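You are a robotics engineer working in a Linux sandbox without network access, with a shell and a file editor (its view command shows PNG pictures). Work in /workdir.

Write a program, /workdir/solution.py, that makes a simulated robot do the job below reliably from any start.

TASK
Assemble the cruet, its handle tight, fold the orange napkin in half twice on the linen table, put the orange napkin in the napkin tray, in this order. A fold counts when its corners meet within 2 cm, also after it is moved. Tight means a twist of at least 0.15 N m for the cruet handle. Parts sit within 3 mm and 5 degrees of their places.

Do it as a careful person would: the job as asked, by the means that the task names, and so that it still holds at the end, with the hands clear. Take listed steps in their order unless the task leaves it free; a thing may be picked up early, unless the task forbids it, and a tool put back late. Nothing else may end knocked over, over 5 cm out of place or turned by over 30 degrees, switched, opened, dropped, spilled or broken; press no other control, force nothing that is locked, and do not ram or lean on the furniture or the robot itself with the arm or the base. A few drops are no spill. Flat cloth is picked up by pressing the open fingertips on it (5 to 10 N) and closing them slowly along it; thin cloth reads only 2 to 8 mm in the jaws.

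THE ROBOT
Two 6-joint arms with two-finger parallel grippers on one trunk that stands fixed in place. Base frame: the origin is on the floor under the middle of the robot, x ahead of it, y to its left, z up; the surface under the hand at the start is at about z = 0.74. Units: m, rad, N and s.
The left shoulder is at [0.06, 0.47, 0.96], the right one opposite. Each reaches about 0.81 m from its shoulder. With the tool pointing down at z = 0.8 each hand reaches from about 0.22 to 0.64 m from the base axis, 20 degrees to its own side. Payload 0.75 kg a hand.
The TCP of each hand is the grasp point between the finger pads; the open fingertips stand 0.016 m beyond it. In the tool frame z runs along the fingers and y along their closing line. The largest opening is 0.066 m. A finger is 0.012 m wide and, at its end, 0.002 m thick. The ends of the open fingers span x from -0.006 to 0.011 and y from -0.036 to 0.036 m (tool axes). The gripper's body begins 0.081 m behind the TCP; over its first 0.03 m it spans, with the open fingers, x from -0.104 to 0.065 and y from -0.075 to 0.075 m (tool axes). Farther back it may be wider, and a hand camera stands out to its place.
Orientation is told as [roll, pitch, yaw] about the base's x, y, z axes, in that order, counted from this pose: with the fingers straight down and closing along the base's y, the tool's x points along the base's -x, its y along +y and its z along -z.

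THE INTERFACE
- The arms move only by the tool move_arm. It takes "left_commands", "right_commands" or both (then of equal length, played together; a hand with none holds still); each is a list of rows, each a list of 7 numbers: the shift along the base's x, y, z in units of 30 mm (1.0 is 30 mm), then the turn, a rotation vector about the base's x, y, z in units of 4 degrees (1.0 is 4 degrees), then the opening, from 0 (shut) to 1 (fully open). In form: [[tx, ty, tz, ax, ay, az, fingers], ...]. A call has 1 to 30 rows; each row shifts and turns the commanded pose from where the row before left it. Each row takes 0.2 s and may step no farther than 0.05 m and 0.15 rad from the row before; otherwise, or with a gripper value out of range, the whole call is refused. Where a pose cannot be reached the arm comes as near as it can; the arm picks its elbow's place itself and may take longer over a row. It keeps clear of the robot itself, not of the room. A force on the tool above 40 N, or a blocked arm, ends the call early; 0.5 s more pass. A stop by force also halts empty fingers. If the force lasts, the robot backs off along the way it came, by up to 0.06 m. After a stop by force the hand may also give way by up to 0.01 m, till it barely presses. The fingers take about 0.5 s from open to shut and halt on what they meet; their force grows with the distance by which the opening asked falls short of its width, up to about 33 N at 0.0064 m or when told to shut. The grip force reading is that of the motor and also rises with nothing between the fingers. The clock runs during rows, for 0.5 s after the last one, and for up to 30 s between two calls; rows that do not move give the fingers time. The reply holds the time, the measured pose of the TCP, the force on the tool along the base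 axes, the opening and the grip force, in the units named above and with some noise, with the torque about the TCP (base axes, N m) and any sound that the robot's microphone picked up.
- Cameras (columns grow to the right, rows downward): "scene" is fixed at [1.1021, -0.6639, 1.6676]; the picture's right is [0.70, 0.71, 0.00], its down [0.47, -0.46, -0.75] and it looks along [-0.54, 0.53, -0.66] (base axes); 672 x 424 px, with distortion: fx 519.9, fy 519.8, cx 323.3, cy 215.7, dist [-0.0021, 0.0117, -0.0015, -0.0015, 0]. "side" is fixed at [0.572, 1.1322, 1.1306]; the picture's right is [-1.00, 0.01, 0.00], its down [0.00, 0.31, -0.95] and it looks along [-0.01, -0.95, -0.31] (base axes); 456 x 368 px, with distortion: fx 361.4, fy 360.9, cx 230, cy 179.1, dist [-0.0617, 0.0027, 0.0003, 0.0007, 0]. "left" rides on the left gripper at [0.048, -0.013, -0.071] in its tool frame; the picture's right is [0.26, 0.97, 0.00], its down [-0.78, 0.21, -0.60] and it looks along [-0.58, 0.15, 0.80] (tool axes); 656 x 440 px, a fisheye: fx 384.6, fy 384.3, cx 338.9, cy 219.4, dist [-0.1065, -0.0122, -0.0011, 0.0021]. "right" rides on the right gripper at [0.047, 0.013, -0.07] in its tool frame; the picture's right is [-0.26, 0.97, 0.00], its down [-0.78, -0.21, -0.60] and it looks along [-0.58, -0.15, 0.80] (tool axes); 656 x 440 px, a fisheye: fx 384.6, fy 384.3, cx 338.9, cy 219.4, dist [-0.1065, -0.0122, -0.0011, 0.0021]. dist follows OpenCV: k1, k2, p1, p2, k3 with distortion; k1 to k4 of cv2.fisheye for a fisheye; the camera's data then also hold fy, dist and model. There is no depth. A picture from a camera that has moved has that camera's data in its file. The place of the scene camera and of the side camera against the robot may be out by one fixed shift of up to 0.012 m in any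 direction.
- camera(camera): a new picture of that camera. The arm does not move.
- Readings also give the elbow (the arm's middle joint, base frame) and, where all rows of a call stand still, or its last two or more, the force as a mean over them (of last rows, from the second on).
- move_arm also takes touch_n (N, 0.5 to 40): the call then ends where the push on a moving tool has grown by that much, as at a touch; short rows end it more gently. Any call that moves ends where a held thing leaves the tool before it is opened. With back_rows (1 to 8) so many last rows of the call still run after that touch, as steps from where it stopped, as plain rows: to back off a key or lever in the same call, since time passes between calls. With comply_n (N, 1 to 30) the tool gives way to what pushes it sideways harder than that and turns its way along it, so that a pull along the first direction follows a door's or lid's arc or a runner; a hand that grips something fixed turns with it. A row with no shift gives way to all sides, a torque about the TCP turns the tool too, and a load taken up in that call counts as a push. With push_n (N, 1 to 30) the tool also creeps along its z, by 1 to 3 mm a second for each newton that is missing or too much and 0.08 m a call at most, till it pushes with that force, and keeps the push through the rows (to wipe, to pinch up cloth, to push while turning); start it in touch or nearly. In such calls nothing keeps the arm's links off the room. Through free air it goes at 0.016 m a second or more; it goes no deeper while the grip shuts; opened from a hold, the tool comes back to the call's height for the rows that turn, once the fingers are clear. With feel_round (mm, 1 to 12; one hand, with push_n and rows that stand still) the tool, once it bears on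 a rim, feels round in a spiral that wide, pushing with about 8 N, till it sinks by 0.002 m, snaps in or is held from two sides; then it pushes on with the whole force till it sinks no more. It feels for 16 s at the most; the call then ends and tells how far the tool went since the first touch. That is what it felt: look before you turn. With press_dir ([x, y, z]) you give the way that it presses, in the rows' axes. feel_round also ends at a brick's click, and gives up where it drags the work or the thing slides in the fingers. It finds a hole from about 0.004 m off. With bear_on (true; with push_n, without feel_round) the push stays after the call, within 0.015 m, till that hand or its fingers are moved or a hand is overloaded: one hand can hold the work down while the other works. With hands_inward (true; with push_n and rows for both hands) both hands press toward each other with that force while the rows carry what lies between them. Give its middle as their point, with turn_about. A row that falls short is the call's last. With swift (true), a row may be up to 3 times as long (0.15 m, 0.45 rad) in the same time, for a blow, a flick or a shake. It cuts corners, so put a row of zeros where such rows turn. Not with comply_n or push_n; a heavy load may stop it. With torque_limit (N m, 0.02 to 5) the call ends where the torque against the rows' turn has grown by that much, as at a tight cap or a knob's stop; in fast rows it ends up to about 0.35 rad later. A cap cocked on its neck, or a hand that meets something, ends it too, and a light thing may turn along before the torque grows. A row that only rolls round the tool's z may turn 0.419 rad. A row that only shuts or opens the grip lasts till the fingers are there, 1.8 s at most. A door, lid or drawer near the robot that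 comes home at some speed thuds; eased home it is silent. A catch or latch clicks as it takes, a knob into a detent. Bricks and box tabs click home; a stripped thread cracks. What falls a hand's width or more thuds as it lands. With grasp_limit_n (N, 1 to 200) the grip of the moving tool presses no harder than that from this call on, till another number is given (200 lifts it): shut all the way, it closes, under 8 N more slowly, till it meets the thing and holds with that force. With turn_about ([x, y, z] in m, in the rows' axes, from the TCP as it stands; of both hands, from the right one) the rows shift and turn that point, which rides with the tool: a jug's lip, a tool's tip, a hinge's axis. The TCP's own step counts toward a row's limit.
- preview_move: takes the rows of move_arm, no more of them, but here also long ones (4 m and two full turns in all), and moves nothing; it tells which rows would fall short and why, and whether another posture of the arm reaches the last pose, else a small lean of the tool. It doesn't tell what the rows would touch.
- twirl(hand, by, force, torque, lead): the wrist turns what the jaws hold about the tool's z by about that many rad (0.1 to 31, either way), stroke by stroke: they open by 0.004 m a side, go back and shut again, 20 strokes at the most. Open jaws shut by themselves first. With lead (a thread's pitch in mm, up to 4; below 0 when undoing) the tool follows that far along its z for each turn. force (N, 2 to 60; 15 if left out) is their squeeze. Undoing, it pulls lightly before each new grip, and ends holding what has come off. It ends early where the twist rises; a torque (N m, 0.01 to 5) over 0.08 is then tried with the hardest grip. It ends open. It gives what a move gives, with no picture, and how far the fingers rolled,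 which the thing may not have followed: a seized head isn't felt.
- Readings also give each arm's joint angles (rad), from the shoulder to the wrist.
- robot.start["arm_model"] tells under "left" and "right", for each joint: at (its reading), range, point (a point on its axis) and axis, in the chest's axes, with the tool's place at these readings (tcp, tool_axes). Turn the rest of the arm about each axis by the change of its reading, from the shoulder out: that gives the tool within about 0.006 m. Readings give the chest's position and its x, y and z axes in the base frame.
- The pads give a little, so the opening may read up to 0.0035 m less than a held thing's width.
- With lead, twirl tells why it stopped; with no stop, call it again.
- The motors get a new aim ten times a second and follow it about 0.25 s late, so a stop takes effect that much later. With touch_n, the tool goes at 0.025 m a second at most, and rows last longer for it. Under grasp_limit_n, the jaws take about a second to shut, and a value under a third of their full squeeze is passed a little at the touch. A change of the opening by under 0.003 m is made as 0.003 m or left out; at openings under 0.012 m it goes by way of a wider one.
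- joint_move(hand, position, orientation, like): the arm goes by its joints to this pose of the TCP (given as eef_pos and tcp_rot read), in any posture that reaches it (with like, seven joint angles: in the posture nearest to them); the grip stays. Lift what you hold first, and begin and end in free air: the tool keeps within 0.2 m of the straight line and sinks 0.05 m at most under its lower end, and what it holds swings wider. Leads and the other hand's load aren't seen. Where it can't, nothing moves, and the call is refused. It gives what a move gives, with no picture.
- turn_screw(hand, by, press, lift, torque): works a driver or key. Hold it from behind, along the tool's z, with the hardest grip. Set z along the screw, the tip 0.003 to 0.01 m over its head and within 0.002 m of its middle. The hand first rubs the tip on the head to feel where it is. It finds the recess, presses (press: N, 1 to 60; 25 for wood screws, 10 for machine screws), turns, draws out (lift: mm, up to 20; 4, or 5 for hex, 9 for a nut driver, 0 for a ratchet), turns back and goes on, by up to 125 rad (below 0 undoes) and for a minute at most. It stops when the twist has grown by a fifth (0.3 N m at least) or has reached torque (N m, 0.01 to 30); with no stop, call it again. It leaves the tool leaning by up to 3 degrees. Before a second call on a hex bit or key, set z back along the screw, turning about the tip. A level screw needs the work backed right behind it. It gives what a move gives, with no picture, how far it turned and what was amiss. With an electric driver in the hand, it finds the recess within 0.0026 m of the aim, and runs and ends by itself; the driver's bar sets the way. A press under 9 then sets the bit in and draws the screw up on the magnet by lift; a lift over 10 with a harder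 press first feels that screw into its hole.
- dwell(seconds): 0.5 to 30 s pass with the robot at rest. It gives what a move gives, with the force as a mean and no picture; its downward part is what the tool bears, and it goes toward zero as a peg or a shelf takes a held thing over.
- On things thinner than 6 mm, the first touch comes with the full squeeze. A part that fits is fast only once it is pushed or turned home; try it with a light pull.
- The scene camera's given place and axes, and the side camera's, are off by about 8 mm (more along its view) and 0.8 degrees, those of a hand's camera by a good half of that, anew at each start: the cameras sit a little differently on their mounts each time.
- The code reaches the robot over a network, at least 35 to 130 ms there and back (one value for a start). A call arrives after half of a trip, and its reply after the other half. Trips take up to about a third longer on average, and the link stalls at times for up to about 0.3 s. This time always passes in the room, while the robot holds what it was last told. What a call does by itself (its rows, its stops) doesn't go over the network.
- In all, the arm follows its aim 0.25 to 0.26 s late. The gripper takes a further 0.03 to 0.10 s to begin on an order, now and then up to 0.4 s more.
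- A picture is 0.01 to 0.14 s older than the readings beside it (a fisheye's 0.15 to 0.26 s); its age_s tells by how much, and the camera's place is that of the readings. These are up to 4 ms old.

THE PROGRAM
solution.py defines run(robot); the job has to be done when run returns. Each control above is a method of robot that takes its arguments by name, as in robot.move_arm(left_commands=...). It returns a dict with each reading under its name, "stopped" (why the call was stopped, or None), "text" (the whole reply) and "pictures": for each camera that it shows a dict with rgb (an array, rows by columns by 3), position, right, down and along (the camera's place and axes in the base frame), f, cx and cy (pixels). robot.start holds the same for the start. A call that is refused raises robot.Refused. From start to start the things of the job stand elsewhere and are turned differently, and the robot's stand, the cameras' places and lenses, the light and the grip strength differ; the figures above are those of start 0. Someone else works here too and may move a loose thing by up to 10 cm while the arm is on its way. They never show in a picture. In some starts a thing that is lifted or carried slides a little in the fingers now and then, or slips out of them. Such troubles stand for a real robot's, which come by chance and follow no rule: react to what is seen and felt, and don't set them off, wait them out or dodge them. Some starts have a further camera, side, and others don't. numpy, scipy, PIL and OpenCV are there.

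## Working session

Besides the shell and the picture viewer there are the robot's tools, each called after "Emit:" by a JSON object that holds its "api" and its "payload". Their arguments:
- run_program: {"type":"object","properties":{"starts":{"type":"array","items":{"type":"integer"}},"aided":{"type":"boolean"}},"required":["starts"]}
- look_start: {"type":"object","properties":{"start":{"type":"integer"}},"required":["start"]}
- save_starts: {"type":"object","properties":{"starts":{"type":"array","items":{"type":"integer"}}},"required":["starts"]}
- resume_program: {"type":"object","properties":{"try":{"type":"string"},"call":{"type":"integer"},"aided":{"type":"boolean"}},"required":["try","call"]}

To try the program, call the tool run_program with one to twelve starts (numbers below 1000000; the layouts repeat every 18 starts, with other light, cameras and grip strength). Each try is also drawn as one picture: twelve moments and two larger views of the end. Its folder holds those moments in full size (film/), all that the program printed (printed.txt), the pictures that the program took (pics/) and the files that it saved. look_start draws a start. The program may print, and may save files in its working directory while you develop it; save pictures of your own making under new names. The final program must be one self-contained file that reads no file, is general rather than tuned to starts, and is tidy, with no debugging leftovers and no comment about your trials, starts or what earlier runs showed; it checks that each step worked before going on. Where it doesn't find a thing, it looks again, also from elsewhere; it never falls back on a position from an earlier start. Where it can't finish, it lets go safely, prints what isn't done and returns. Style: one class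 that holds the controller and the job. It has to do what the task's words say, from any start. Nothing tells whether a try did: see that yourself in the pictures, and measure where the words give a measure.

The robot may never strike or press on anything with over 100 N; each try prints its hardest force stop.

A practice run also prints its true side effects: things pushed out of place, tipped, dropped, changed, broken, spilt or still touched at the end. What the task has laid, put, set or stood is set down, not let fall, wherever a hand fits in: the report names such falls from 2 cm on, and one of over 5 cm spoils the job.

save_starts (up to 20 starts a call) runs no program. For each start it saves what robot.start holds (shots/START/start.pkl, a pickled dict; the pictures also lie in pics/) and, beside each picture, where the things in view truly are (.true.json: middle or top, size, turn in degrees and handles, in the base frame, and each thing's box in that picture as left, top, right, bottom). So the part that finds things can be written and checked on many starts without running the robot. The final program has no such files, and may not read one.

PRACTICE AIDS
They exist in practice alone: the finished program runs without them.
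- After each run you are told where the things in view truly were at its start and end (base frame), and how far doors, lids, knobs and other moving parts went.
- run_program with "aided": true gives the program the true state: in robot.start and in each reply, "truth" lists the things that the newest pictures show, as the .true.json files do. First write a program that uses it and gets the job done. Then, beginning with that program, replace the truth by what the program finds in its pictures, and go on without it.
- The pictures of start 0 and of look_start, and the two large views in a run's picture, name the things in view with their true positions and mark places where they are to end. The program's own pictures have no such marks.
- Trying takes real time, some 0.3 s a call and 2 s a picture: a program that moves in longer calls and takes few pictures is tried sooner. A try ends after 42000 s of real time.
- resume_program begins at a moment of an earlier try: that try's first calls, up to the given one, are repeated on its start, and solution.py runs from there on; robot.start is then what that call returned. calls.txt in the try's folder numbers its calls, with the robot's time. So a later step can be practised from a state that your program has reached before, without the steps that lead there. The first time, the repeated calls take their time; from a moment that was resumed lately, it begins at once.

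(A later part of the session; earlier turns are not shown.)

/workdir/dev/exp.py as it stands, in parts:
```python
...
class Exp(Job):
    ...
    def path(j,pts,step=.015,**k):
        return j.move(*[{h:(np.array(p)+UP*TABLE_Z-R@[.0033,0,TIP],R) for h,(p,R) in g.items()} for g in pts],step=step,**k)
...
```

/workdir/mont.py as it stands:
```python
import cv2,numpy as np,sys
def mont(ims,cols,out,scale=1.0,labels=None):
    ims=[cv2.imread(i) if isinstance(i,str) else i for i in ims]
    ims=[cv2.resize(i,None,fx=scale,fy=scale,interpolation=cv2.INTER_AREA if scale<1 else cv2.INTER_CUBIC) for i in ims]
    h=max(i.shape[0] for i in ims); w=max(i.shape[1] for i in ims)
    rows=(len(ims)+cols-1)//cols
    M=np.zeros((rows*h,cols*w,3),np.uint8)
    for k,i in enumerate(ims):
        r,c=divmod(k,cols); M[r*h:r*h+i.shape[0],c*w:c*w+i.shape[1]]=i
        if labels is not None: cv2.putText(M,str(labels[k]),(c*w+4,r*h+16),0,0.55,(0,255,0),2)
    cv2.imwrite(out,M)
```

View /workdir/runs/248_start125/film.png

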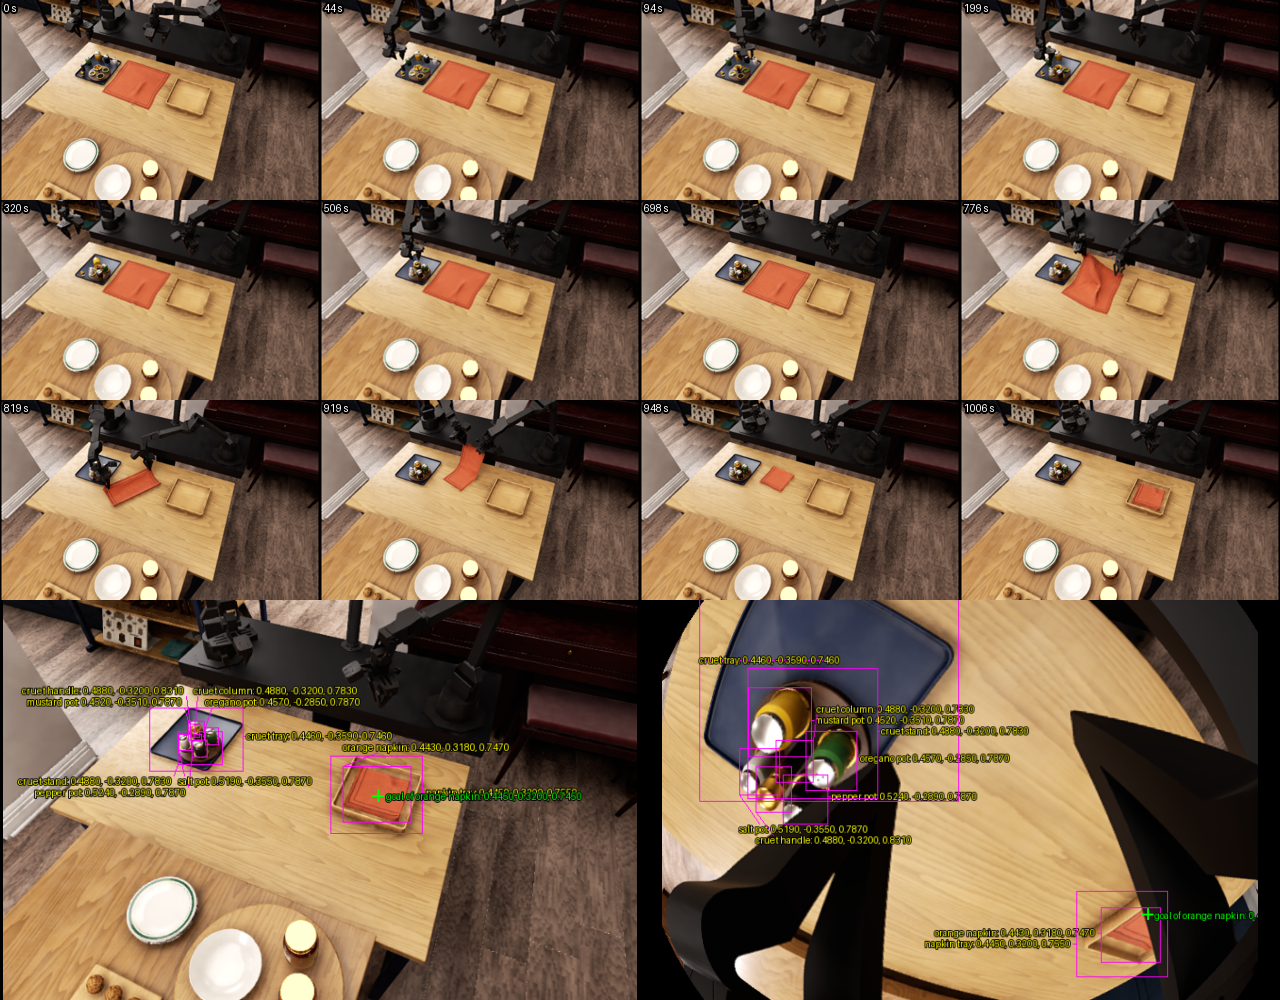

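View /workdir/runs/248_start126/film.png

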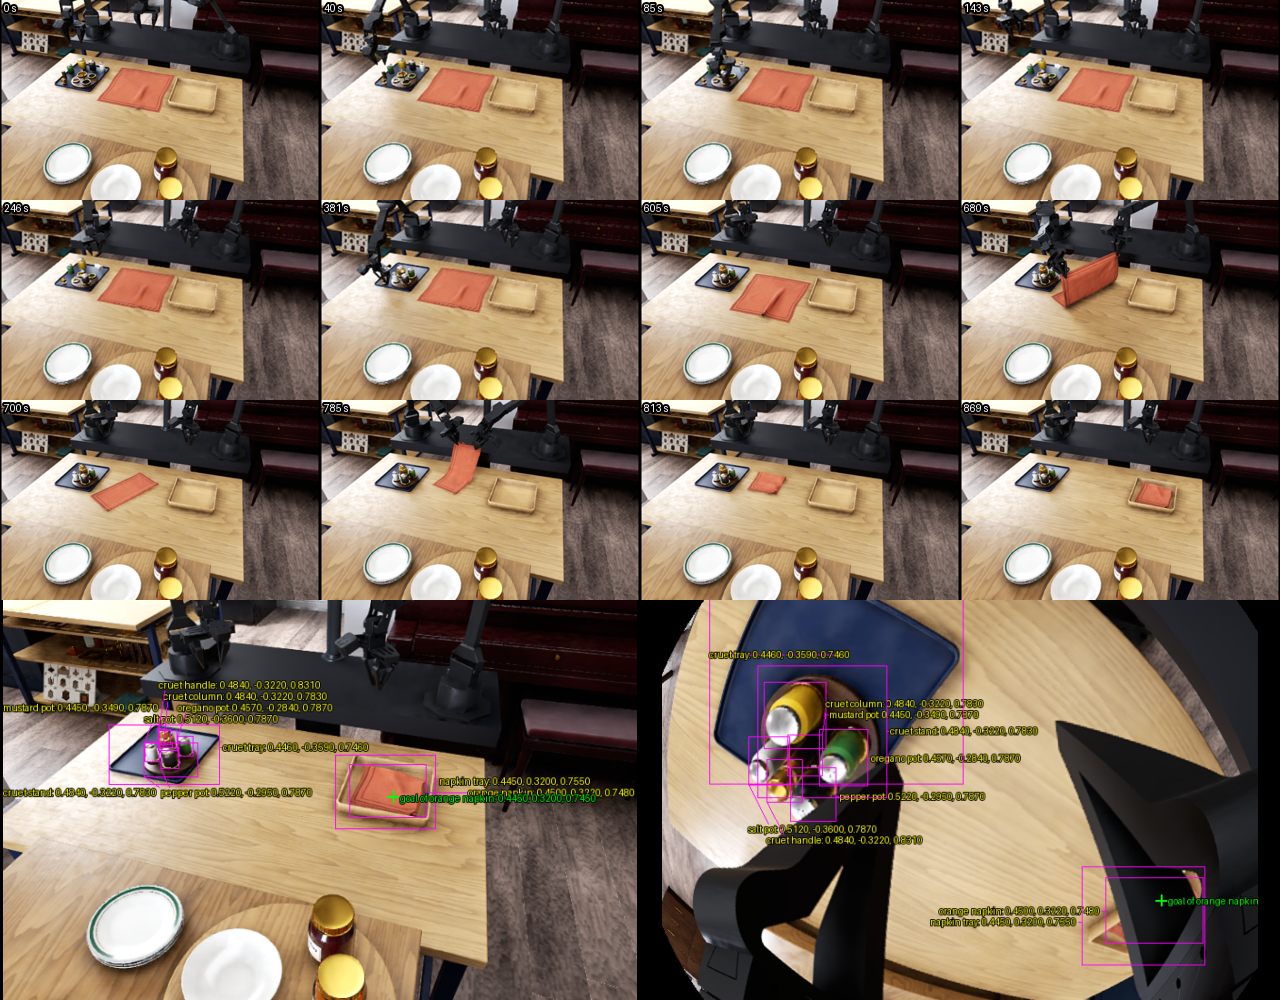

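```bash
cd /workdir && sed -n 1095,1405p solution.py; for s in 125 126 127 128 129 130 131 132 133 134; do echo $s $(wc -l < runs/248_start$s/calls.txt) $(tail -1 runs/248_start$s/calls.txt) $(ls runs/248_start$s/pics/*.png | wc -l); done
```

```text
        raise Unfinished("the cameras' views do not agree")

    # ---- Assembling the cruet ----

    def carry(self, pose, height):
        """Take the right hand up to a height, across and down to a pose."""
        tcp, tool = self.pose("right")
        return self.move({"right": (at_height(tcp, max(height, tcp[2])), tool)},
                         {"right": (at_height(pose[0], max(height, pose[0][2])), pose[1])}, {"right": pose})

    def rise(self, hand, height, step=0.015):
        tcp, tool = self.pose(hand)
        return self.move({hand: (tcp + UP * height, tool)}, step=step)

    def holds(self, name):
        return abs(self.width("right") + 0.0015 - 2 * PARTS[name].radius) < 0.0035

    def held_pose(self):
        tcp, tool = self.pose("right")
        return tcp + tool @ self.held[0], tool @ self.held[1]

    def room(self, name, tips, yaw, reach):
        """The gap between all but a part and open fingers that reach so far to each side, up to what is ample."""
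        spots = tips + np.outer([-reach - 0.014, -reach, reach, reach + 0.014], bearing(yaw + np.pi / 2))
        return min([norm(spots[:, :2] - (x, y)).min() - outer
                    for x, y, _, outer, _, top in self.solids(name) if top > tips[2] - 0.004] + [0.022])

    def clear_yaw(self, name, foot):
        """The yaw at which open fingers round a standing part keep farthest from all else."""
        return max(np.radians(np.arange(-75, 110, 5)),
                   key=lambda yaw: self.room(name, foot + UP * PARTS[name].grip_z, yaw, 0.036) - 0.002 * abs(yaw - 0.3))

    def tray_views(self):
        """Pictures of the cruet tray and the table round it, from one side after another."""
        for yaw, back in ((0.0, 0.12), (0.0, 0.21), (-1.4, 0.1), (1.4, 0.13), (0.0, 0.0), (0.8, -0.03), (-0.9, -0.03),
                          (-1.15, 0.32)):
            self.carry(viewpoint(self.stand[0], 0.27, yaw, back), CLEAR_Z + 0.06)
            view = self.look("right")
            self.sight_stand(view)
            yield view

    def take_stock(self, wanted):
        """Look for the loose parts; returns whether two views agree on where each wanted one stands."""
        fits = {name: [] for name in PARTS if name not in self.seated}
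        for view in self.tray_views():
            for name, earlier in list(fits.items()):
                fit = self.best_match(view, name)
                if fit.merit > LIKELY:
                    fit.offset = fit.place - self.stand[0]
                    if any(fit.merit + old.merit > 2 * SURE and apart(fit.offset, old.offset) < 0.004
                           for old in earlier):
                        self.places[name] = fit.place
                        del fits[name]
                    earlier.append(fit)
            if fits.keys().isdisjoint(wanted):
                return True
        self.places.update({name: likeliest(fits[name]).place for name in wanted if fits.get(name)})
        return False

    def hover_over(self, name):
        """Bring the open fingers over a part; returns whether they find it there."""
        part = PARTS[name]
        self.arms["right"].opening = min(OPENING, 2 * part.radius + 0.022)
        for _ in range(3):
            foot = self.places[name]
            height = max(CLEAR_Z, foot[2] + part.height + 0.013) + TIP
            self.carry((at_height(foot, height), pointing_down(self.clear_yaw(name, foot))), height + 0.01)
            if not self.sight_part(self.look("right"), name):
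                break
            if norm(self.places[name] - foot) < 0.006:
                return True
        return False

    def pick(self, name):
        """Grip a standing part; returns whether it is in the fingers."""
        if not self.hover_over(name):
            return False
        foot, axes = self.places[name], pointing_down(heading(-self.pose("right")[1][:, 0]))
        if self.move({"right": (foot + UP * (PARTS[name].grip_z + TIP), axes)}, step=0.006, touch_n=12):
            return False
        leaning = name in self.handled and norm(foot - self.seat(name)) < PARTS[name].radius + 0.01
        if not (self.sight_part(self.look("right"), name) and norm(self.places[name] - foot) < 0.005):
            if not leaning:
                return False
            self.places[name] = foot
        tcp, tool = self.pose("right")
        self.held = (self.places[name] - tcp) @ tool * [1, 0, 1], turn([0, np.arctan2(*tool[2, [0, 2]]), 0])
        self.set_opening(["right"], 0, rows=4)
        self.handled.add(name)
        return self.holds(name)

    def holding_at(self, name, foot):
        """The tool pose that holds the part upright with its foot at a place."""
        axes = pointing_down(self.clear_yaw(name, at_height(foot, min(foot[2], self.seat(name)[2]))))
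        axes = turn(np.cross(axes @ self.held[1][:, 2], UP)) @ axes
        return foot - axes @ self.held[0], axes

    def wiggle(self, hand, radius):
        """Lead the fingertips round in a small spiral by the wrist, whose joints stick least."""
        arm = self.arms[hand]
        aim = inverse(arm.read, arm.aim, self.angles(hand)) - arm.senses * FRICTION * [0, 0, 0, 1, 1, 0]
        spiral = [(radius * t / 0.27 + 0.003) * np.array([0, 0, 0, np.cos(14 * t), np.sin(14 * t), 0])
                  for t in np.linspace(0.2, 1, 16)]
        self.send({hand: [forward(arm.read, aim + offset)[:2] for offset in spiral + [0, 0]]})

    def sink_to(self, z):
        """Lower the held part's foot to a height, wiggling it if it catches; returns whether it got there."""
        self.lower("right", self.held_pose()[0][2] - z)
        if self.held_pose()[0][2] > z + 0.002:
            self.wiggle("right", 0.0025)
        return self.held_pose()[0][2] < z + 0.002

    def is_down(self, name, level):
        """Whether the held part has reached a level, and not merely slid or swung in the fingers."""
        axis = self.held[1][:, 2]
        self.sight_held(self.look("right"), name)
        return self.held_pose()[0][2] < level + 0.004 and norm(self.held[1][:, 2] - axis) < 0.1

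    def insert(self, name):
        """Carry the held part to the stand and lower it into its seat; returns whether it is down."""
        mouth = RING_Z if name in POTS else ROD_Z
        bottom = THREAD_Z if name == "handle" else PARTS[name].seat[2]
        height = CLEAR_Z + 0.008
        for _ in range(10):
            seat = self.seat(name)
            pose = self.holding_at(name, at_height(seat, height))
            self.carry(pose, pose[0][2])
            view = self.look("right")
            if not self.holds(name) or not self.sight_held(view, name):
                return False
            if not self.sight_stand(view):
                self.rise("right", 0.08)
                self.note_stand(self.find_stand(STANDING))
            level = self.stand[0][2] + mouth
            if norm(self.seat(name) - seat) > 0.006:
                height = CLEAR_Z + 0.008
            elif height > level + 0.014:
                height = level + 0.011
            else:
                self.settle("right", self.holding_at(name, at_height(self.seat(name), level + 0.004)), self.held[0])
                if self.holds(name) and self.sink_to(level - 0.007):
                    level = self.stand[0][2] + bottom
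                    self.lower("right", self.held_pose()[0][2] - level + 0.002, step=0.004, touch_n=14)
                    if self.is_down(name, level):
                        return True
        return False

    def put_back(self, name, foot):
        """Stand the held part where it was taken from."""
        self.carry(self.holding_at(name, foot + 0.015 * UP), CLEAR_Z + self.held[0][2])
        self.lower("right", 0.02, touch_n=6)

    def release(self, name):
        if self.holds(name):
            self.places[name] = self.held_pose()[0]
        self.relax("right")
        self.set_opening(["right"], 2 * PARTS[name].radius + 0.014, rows=4)
        self.rise("right", max(CLEAR_Z + TIP - self.pose("right")[0][2], 0.045))
        self.reset_aim("right")

    def hover_over_fallen(self, name, fit):
        """Bring the open fingers over a match for a fallen part; returns the match from there, or None."""
        self.arms["right"].opening = min(OPENING, 2 * PARTS[name].radius + 0.014)
        for _ in range(3):
            spot = at_height(fit.middle - 0.015 * bearing(fit.yaw), CLEAR_Z + 0.02)
            outward = heading(self.outward("right", spot))
            self.unroll("right")
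            if not self.reaches("right", astride(PARTS[name], spot, outward)):
                break
            for yaw in (outward, fit.yaw):
                self.carry(astride(PARTS[name], spot, yaw), CLEAR_Z + 0.05)
            before, fit = fit, self.search_fallen(self.look("right"), name, fit.middle, 0.03)
            if fit.merit < LIKELY:
                break
            if norm((fit.middle - before.middle)[:2]) < 0.01 and np.cos(fit.yaw - before.yaw) > 0.9:
                return fit
        return None

    def find_fallen(self, name):
        """Look for a part that lies or leans, from afar and then from close above; None if it is not seen so."""
        self.stand_back()
        fits = [self.search_fallen(view, name, self.stand[0], 0.3) for view in self.tray_views()]
        for fit in sorted(fits, key=lambda fit: -fit.merit):
            fit = fit.merit > LIKELY and self.hover_over_fallen(name, fit)
            if fit:
                return fit
        return None

    def pick_fallen(self, name, fit):
        """Grip a fallen part across, where there is room; returns how far from its waist toward its top."""
        part, axis = PARTS[name], fit.axes[:, 2]
        shift = max(np.linspace(-1, 1, 9) * (part.height - part.waist) / 2.9, key=lambda shift: self.room(
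            name, fit.middle + shift * axis, fit.yaw, part.radius + 0.008) - 0.1 * abs(shift))
        place, tool = astride(part, fit.middle + shift * axis + 0.002 * UP, fit.yaw)
        self.move({"right": (at_height(place, CLEAR_Z + TIP), tool)})
        self.move({"right": (place, tool)}, step=0.006, touch_n=12)
        if self.tips("right")[2] < fit.middle[2] + shift * axis[2]:
            self.set_opening(["right"], 0, rows=4)
        return shift

    def stand_up(self, name, fit):
        """Lay a fallen part on the open table, grip it anew from nearer its top and stand it there."""
        def at(height, lean, shift=0.0):
            return astride(part, off(RIGHTING, -shift, 0, height), RIGHTING.yaw, lean)

        part, shift = PARTS[name], self.pick_fallen(name, fit)
        if self.holds(name):
            self.rise("right", CLEAR_Z + 0.045 - self.pose("right")[0][2])
            self.unroll("right")
            self.carry(at(part.radius + 0.012, np.pi / 2 - fit.tilt, shift), CLEAR_Z)
        if self.holds(name):
            self.lower("right", 0.011)
            self.set_opening(["right"], 2 * part.radius + 0.006)
            pose = at(part.radius + 0.003, RIGHTING.lean)
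            self.move({"right": pose})
            self.settle("right", pose, TIPS, 0.002)
            self.set_opening(["right"], 0, rows=4)
            self.move(*[{"right": at(0.045, RIGHTING.lean - swing)} for swing in (0.0, np.pi / 2)])
        upright = self.holds(name)
        if upright:
            self.lower("right", 0.048 - part.waist, touch_n=6)
        self.release(name)
        self.places[name] = RIGHTING.origin if upright else at_height(fit.middle, TRAY_Z)

    def sits(self, name):
        return apart(self.places[name], self.seat(name)) < 0.0028

    def fit_part(self, name):
        """Make one try at seating a part, and stand it up if it has fallen over; returns whether it is seen to sit."""
        lifted, origin, down = self.pick(name), self.places[name], False
        try:
            down = lifted and self.insert(name)
        finally:
            if lifted and not down and self.holds(name):
                self.put_back(name, origin)
            self.release(name)
        view = self.look("right")
        if down and self.sight_stand(view) and self.sight_part(view, name) or self.take_stock([name]):
            return self.sits(name)
        fallen = self.find_fallen(name)
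        if fallen:
            self.stand_up(name, fallen)
        return False

    def fit_parts(self, *names):
        """Seat parts in turn; one that will not go is tried again when the others are out of its way."""
        for name in 2 * names:
            if name not in self.seated and any(self.fit_part(name) for _ in range(5)):
                self.seated.add(name)
        if not self.seated.issuperset(names):
            raise Unfinished(f"the {' and the '.join(sorted(set(names) - self.seated))} could not be seated")

    def turn_handle(self, home, stroke):
        """Grip the handle and turn it, bearing on it to keep the stand still.

        Returns whether the stroke's torque was reached and, roughly, the twist on the handle at the stroke's end."""
        self.roll("right", -stroke.angle / 2 - self.angles("right")[5], 0.145)
        friction = abs(self.reading["right_wrist_torque"][2])
        self.sight_stand(self.look("right"))
        back = at_height(home - self.seat("handle"), 0)
        place = self.seat("handle") + back * min(0.15, 0.002 / max(norm(back), 0.001))
        pose = place + UP * (stroke.grip_z + TIP), pointing_down(heading(-self.pose("right")[1][:, 0]))
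        self.carry(pose, pose[0][2])
        self.settle("right", pose, np.zeros(3))
        self.set_opening(["right"], 0, rows=4)
        self.lower("right", stroke.push)
        stopped = self.holds("handle") and self.roll("right", stroke.angle, stroke.step, torque_limit=stroke.torque)
        felt = Record(reached="torque" in (stopped or ""), twist=self.reading["right_wrist_torque"][2] - friction)
        if stopped:
            self.roll("right", 0.07, 0.03)    # the wrist swings back after a stop
        else:
            self.relax("right")
        self.set_opening(["right"], 2 * PARTS["handle"].radius + 0.012, rows=4)
        if stopped:
            self.reset_aim("right")
        return felt

    def screw_down(self, home):
        """Returns whether the handle takes well over the twist asked or, if the fingers slip before, at least that."""
        if not any(self.turn_handle(home, RUN_DOWN).reached for _ in range(8)):
            return False
        twists = []
        for _ in range(4):
            felt = self.turn_handle(home, NIP_UP)
            if felt.reached:
                return True
            twists.append(felt.twist)
        return np.mean(twists) > TIGHT

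    def tighten(self):
        home = self.seat("handle")
        tight = any(self.screw_down(home) for _ in range(3))
        self.rise("right", 0.05)
        if not tight:
            raise Unfinished("the handle does not get tight")

    def assemble_cruet(self):
        self.note_stand(self.find_stand(STANDING))
        self.take_stock(PARTS)
        missing = [name for name in PARTS if name not in self.places]
        if missing:
            raise Unfinished("not to be seen: " + ", ".join(missing))
        self.fit_parts("column")
        self.fit_parts("pepper", "salt", "oregano", "mustard")
        self.fit_parts("handle")
        self.tighten()
        self.note_stand(self.find_stand(STANDING))

    # ---- Seeing the napkin and its tray ----

    def stand_back(self, ahead=0.3, aside=0.24):
125 571 571 1005.9 s joint_move 171
126 499 499 869.2 s joint_move 154
127 440 440 721.0 s joint_move 132
128 425 425 670.1 s joint_move 134
129 430 430 677.4 s joint_move 145
130 411 411 675.5 s joint_move 128
131 454 454 785.1 s joint_move 130
132 440 440 715.3 s joint_move 132
133 446 446 700.1 s joint_move 142
134 429 429 692.5 s joint_move 138
```

```bash
cd /workdir && cat > tmp/span.py <<'E'
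import sys,glob,cv2,os; sys.path[:0]=['/workdir','/workdir/dev']
from mont import mont
r,t0,t1,cols,scale,out=sys.argv[1:7]; d='/workdir/runs/'+r
T={int(l.split()[0]):float(l.split()[1]) for l in open(d+'/calls.txt')}
ims=[];L=[]
for f in sorted(glob.glob(d+'/pics/*.png')):
    n=int(os.path.basename(f).split('_')[0])
    if float(t0)<=T.get(n,-1)<=float(t1):
        ims.append(cv2.resize(cv2.imread(f),(656,440))); L.append(f"{os.path.basename(f)[:-4]} {T[n]:.0f}s")
print(len(ims)); mont(ims,int(cols),out,float(scale),L)
E
ls runs/248_start125/pics | grep png | tr '\n' ' ' | head -c 2500; echo; python3 tmp/span.py 248_start125 190 520 8 0.36 tmp/m125.png; python3 tmp/span.py 248_start126 100 385 8 0.36 tmp/m126.png
```

```text
000_left.png 000_right.png 000_scene.png 000_side.png 003_right.png 004_scene.png 005_scene.png 007_left.png 008_right.png 009_left.png 010_right.png 013_left.png 014_right.png 017_left.png 018_right.png 020_left.png 021_right.png 024_left.png 025_right.png 027_left.png 028_right.png 029_right.png 032_right.png 034_right.png 037_right.png 040_right.png 042_right.png 046_right.png 048_right.png 056_right.png 068_right.png 074_right.png 076_right.png 079_right.png 082_right.png 088_right.png 090_right.png 093_right.png 096_right.png 098_right.png 102_right.png 104_right.png 117_right.png 123_right.png 125_right.png 128_right.png 131_right.png 133_right.png 146_right.png 152_right.png 154_right.png 156_right.png 160_right.png 162_right.png 171_right.png 177_right.png 179_right.png 181_right.png 185_right.png 190_right.png 192_right.png 195_right.png 197_right.png 200_right.png 202_right.png 204_right.png 207_right.png 209_right.png 215_right.png 217_right.png 219_right.png 222_right.png 224_right.png 226_right.png 229_right.png 231_right.png 236_right.png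 257_right.png 259_right.png 261_right.png 264_right.png 269_right.png 271_right.png 274_right.png 276_right.png 278_right.png 281_right.png 283_right.png 295_right.png 300_right.png 302_right.png 305_right.png 308_right.png 310_right.png 320_right.png 326_right.png 328_right.png 342_right.png 355_right.png 371_right.png 385_right.png 399_right.png 413_right.png 417_scene.png 418_left.png 419_right.png 422_scene.png 423_left.png 424_right.png 439_scene.png 440_left.png 441_right.png 443_scene.png 444_left.png 453_right.png 456_right.png 463_left.png 467_left.png 469_left.png 480_scene.png 481_left.png 482_right.png 484_scene.png 485_left.png 486_right.png 488_scene.png 489_left.png 490_right.png 493_scene.png 494_left.png 495_right.png 497_scene.png 498_left.png 499_right.png 505_scene.png 506_left.png 507_right.png 511_scene.png 512_left.png 513_right.png 515_scene.png 516_right.png 525_left.png 528_left.png 530_left.png 537_right.png 540_right.png 543_right.png 551_right.png 553_left.png 556_left.png 564_scene.png 565_left.png 566_right.png 568_scene.png 569_left.png 570_right.png 577_scene.png 578_left.png 579_right.png 581_scene.png 582_left.png 586_scene.png 587_left.png 588_right.png 590_scene.png 591_right.png 607_scene.png 615_scene.png 616_left.png 617_right.png 
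43
36
```

View /workdir/tmp/m125.png

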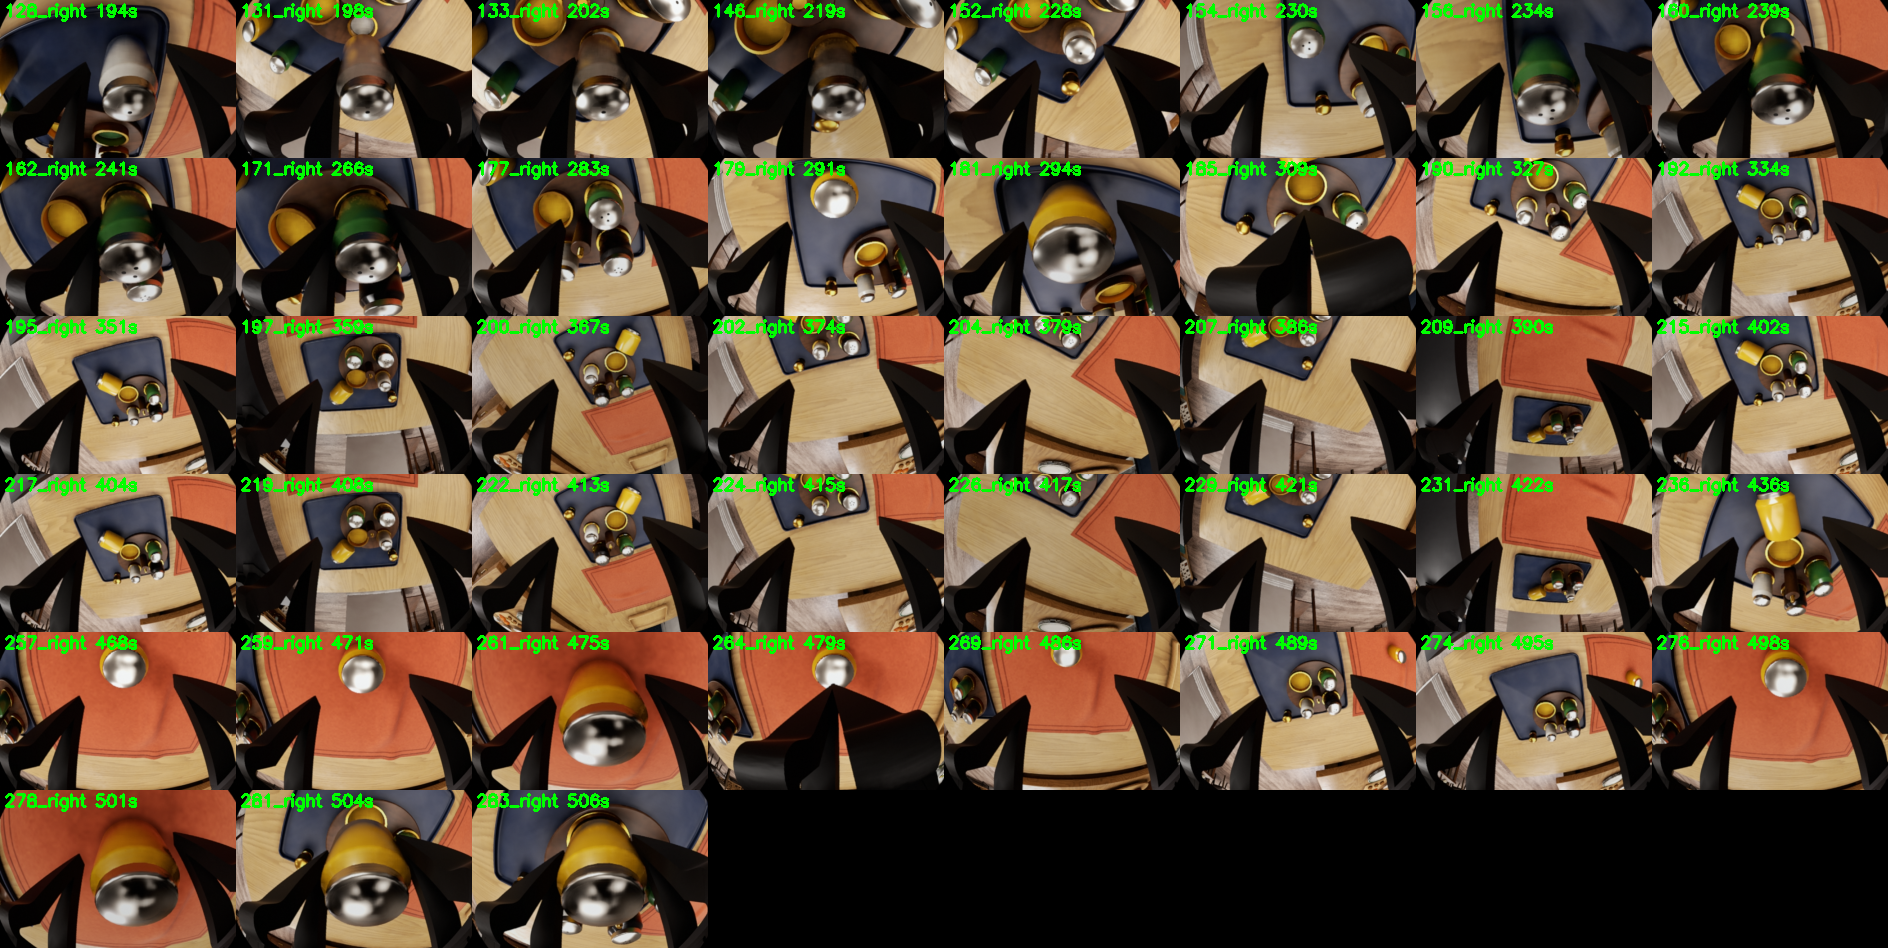

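View /workdir/tmp/m126.png

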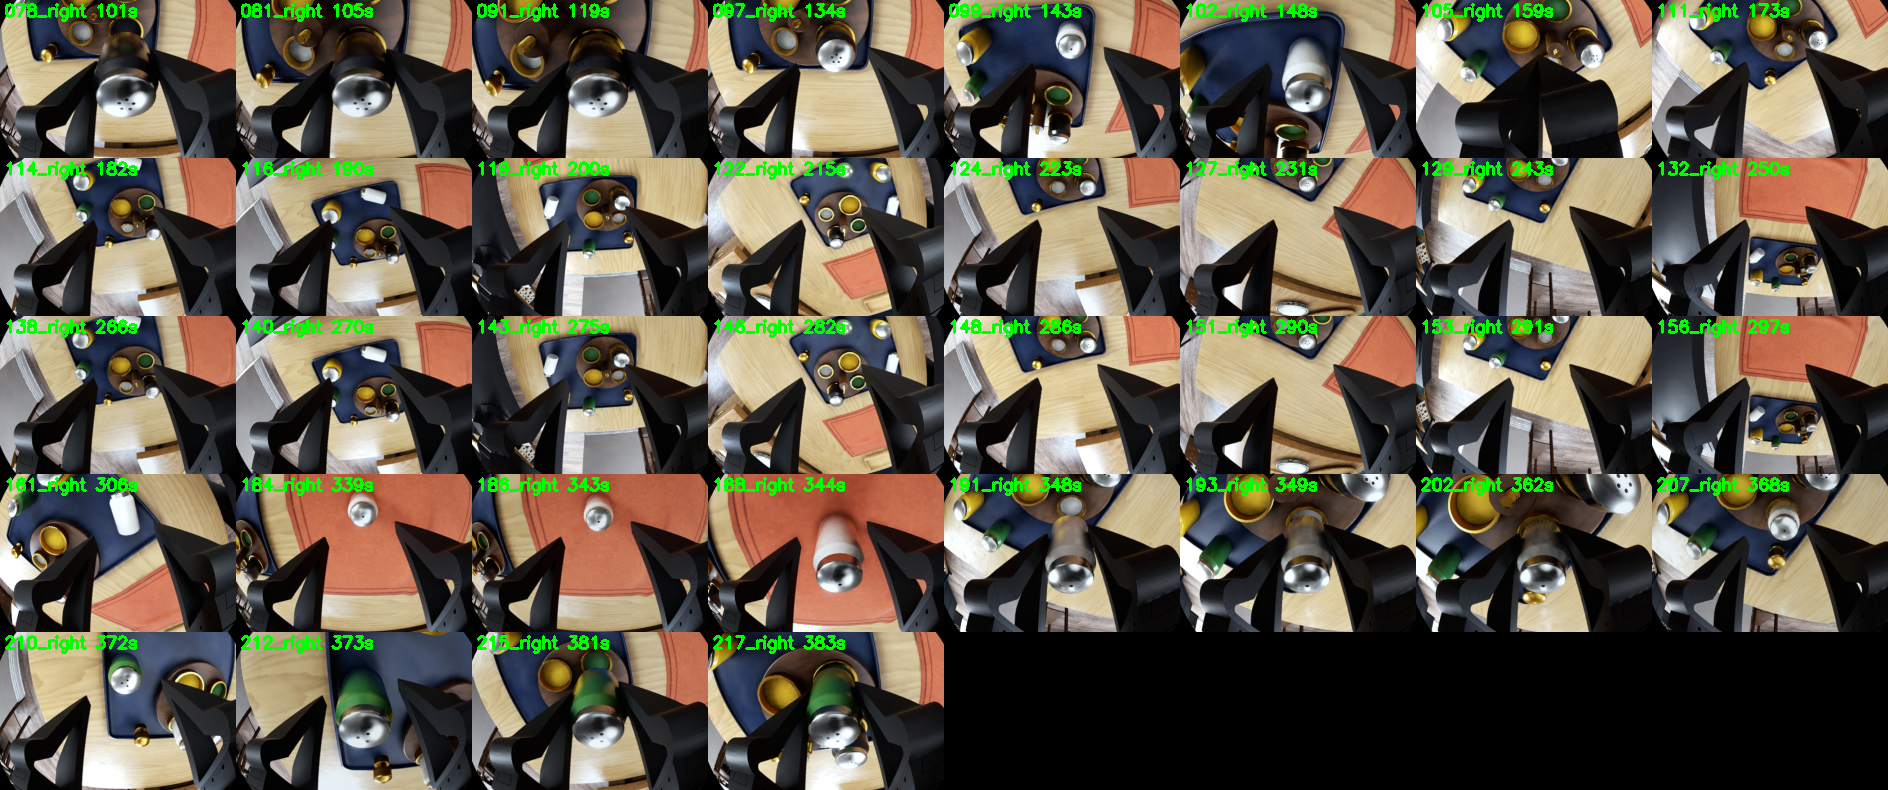

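```bash
cd /workdir && cat > tmp/allp.py <<'E'
import sys,glob,cv2,os; sys.path[:0]=['/workdir','/workdir/dev']
from mont import mont
for s in range(125,135):
    d=f'/workdir/runs/248_start{s}'
    fs=sorted(glob.glob(d+'/pics/*.png'))
    names=[os.path.basename(f)[:-4] for f in fs]
    k=[i for i,n in enumerate(names) if n.endswith('scene') and int(n[:3])>40][0]
    a=max(i for i,n in enumerate(names[:k]) if n.endswith('left'))+1
    print(s,'cruet pics',k-a,'napkin',len(names)-k,''.join(n[4].upper() if n[4]=='s' else n[4] for n in names[k:]))
    for tag,sl in (('c',slice(a,k)),('n',slice(k,None))):
        mont([cv2.resize(cv2.imread(f),(656,440)) for f in fs[sl]],11,f'/workdir/tmp/a{s}{tag}.png',0.24,[n[:3] for n in names[sl]])
E
python3 tmp/allp.py
```

```text
125 cruet pics 83 napkin 68 SlrSlrSlrSlrrlllSlrSlrSlrSlrSlrSlrSlrSrlllrrrrllSlrSlrSlrSlSlrSrSSlr
126 cruet pics 69 napkin 60 SlrSlrSlrSlrrlllSlrSlrSlrSlrSlrSrllrrrllSlrSlrSlrSlSlrSrSSlr
127 cruet pics 47 napkin 65 SlrSlrSlrSlSlrSlrrlllSlrSlrSlrSlrSlrSrllrrrllSlrSlrSlrSlSlrSrSSlr
128 cruet pics 49 napkin 60 SlrSlrSlrSlrrllSlrSlrSlrSlrSlrSrlllrrrllSlrSlrSlrSlSlrSrSSlr
129 cruet pics 48 napkin 72 SlrSlrSlrSlrrlllSlrSlrSlrSlrSlrSlrSlrSlrSlrSrllrrrllSlrSlrSlrSlSlrSrSSlr
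130 cruet pics 48 napkin 60 SlrSlrSlrSlrrlllSlrSlrSlrSlrSlrSrllrrrllSlrSlrSlrSlSlrSrSSlr
131 cruet pics 49 napkin 61 SlrSlrSlrSlrrrlllSlrSlrSlrSlrSlrSrllrrrllSlrSlrSlrSlSlrSrSSlr
132 cruet pics 48 napkin 61 SlrSlrSlrSlrrrlllSlrSlrSlrSlrSlrSrllrrrllSlrSlrSlrSlSlrSrSSlr
133 cruet pics 48 napkin 67 SlrSlrSlrSlrrrlllSlrSlrSlrSlrSlrSlrSlrSrllrrrllSlrSlrSlrSlSlrSrSSlr
134 cruet pics 48 napkin 68 SlrSlrSlrSlrrrllSlrSlrSlrSlrSlrSlrSlrSrlllrrrrllSlrSlrSlrSlSlrSrSSlr
```

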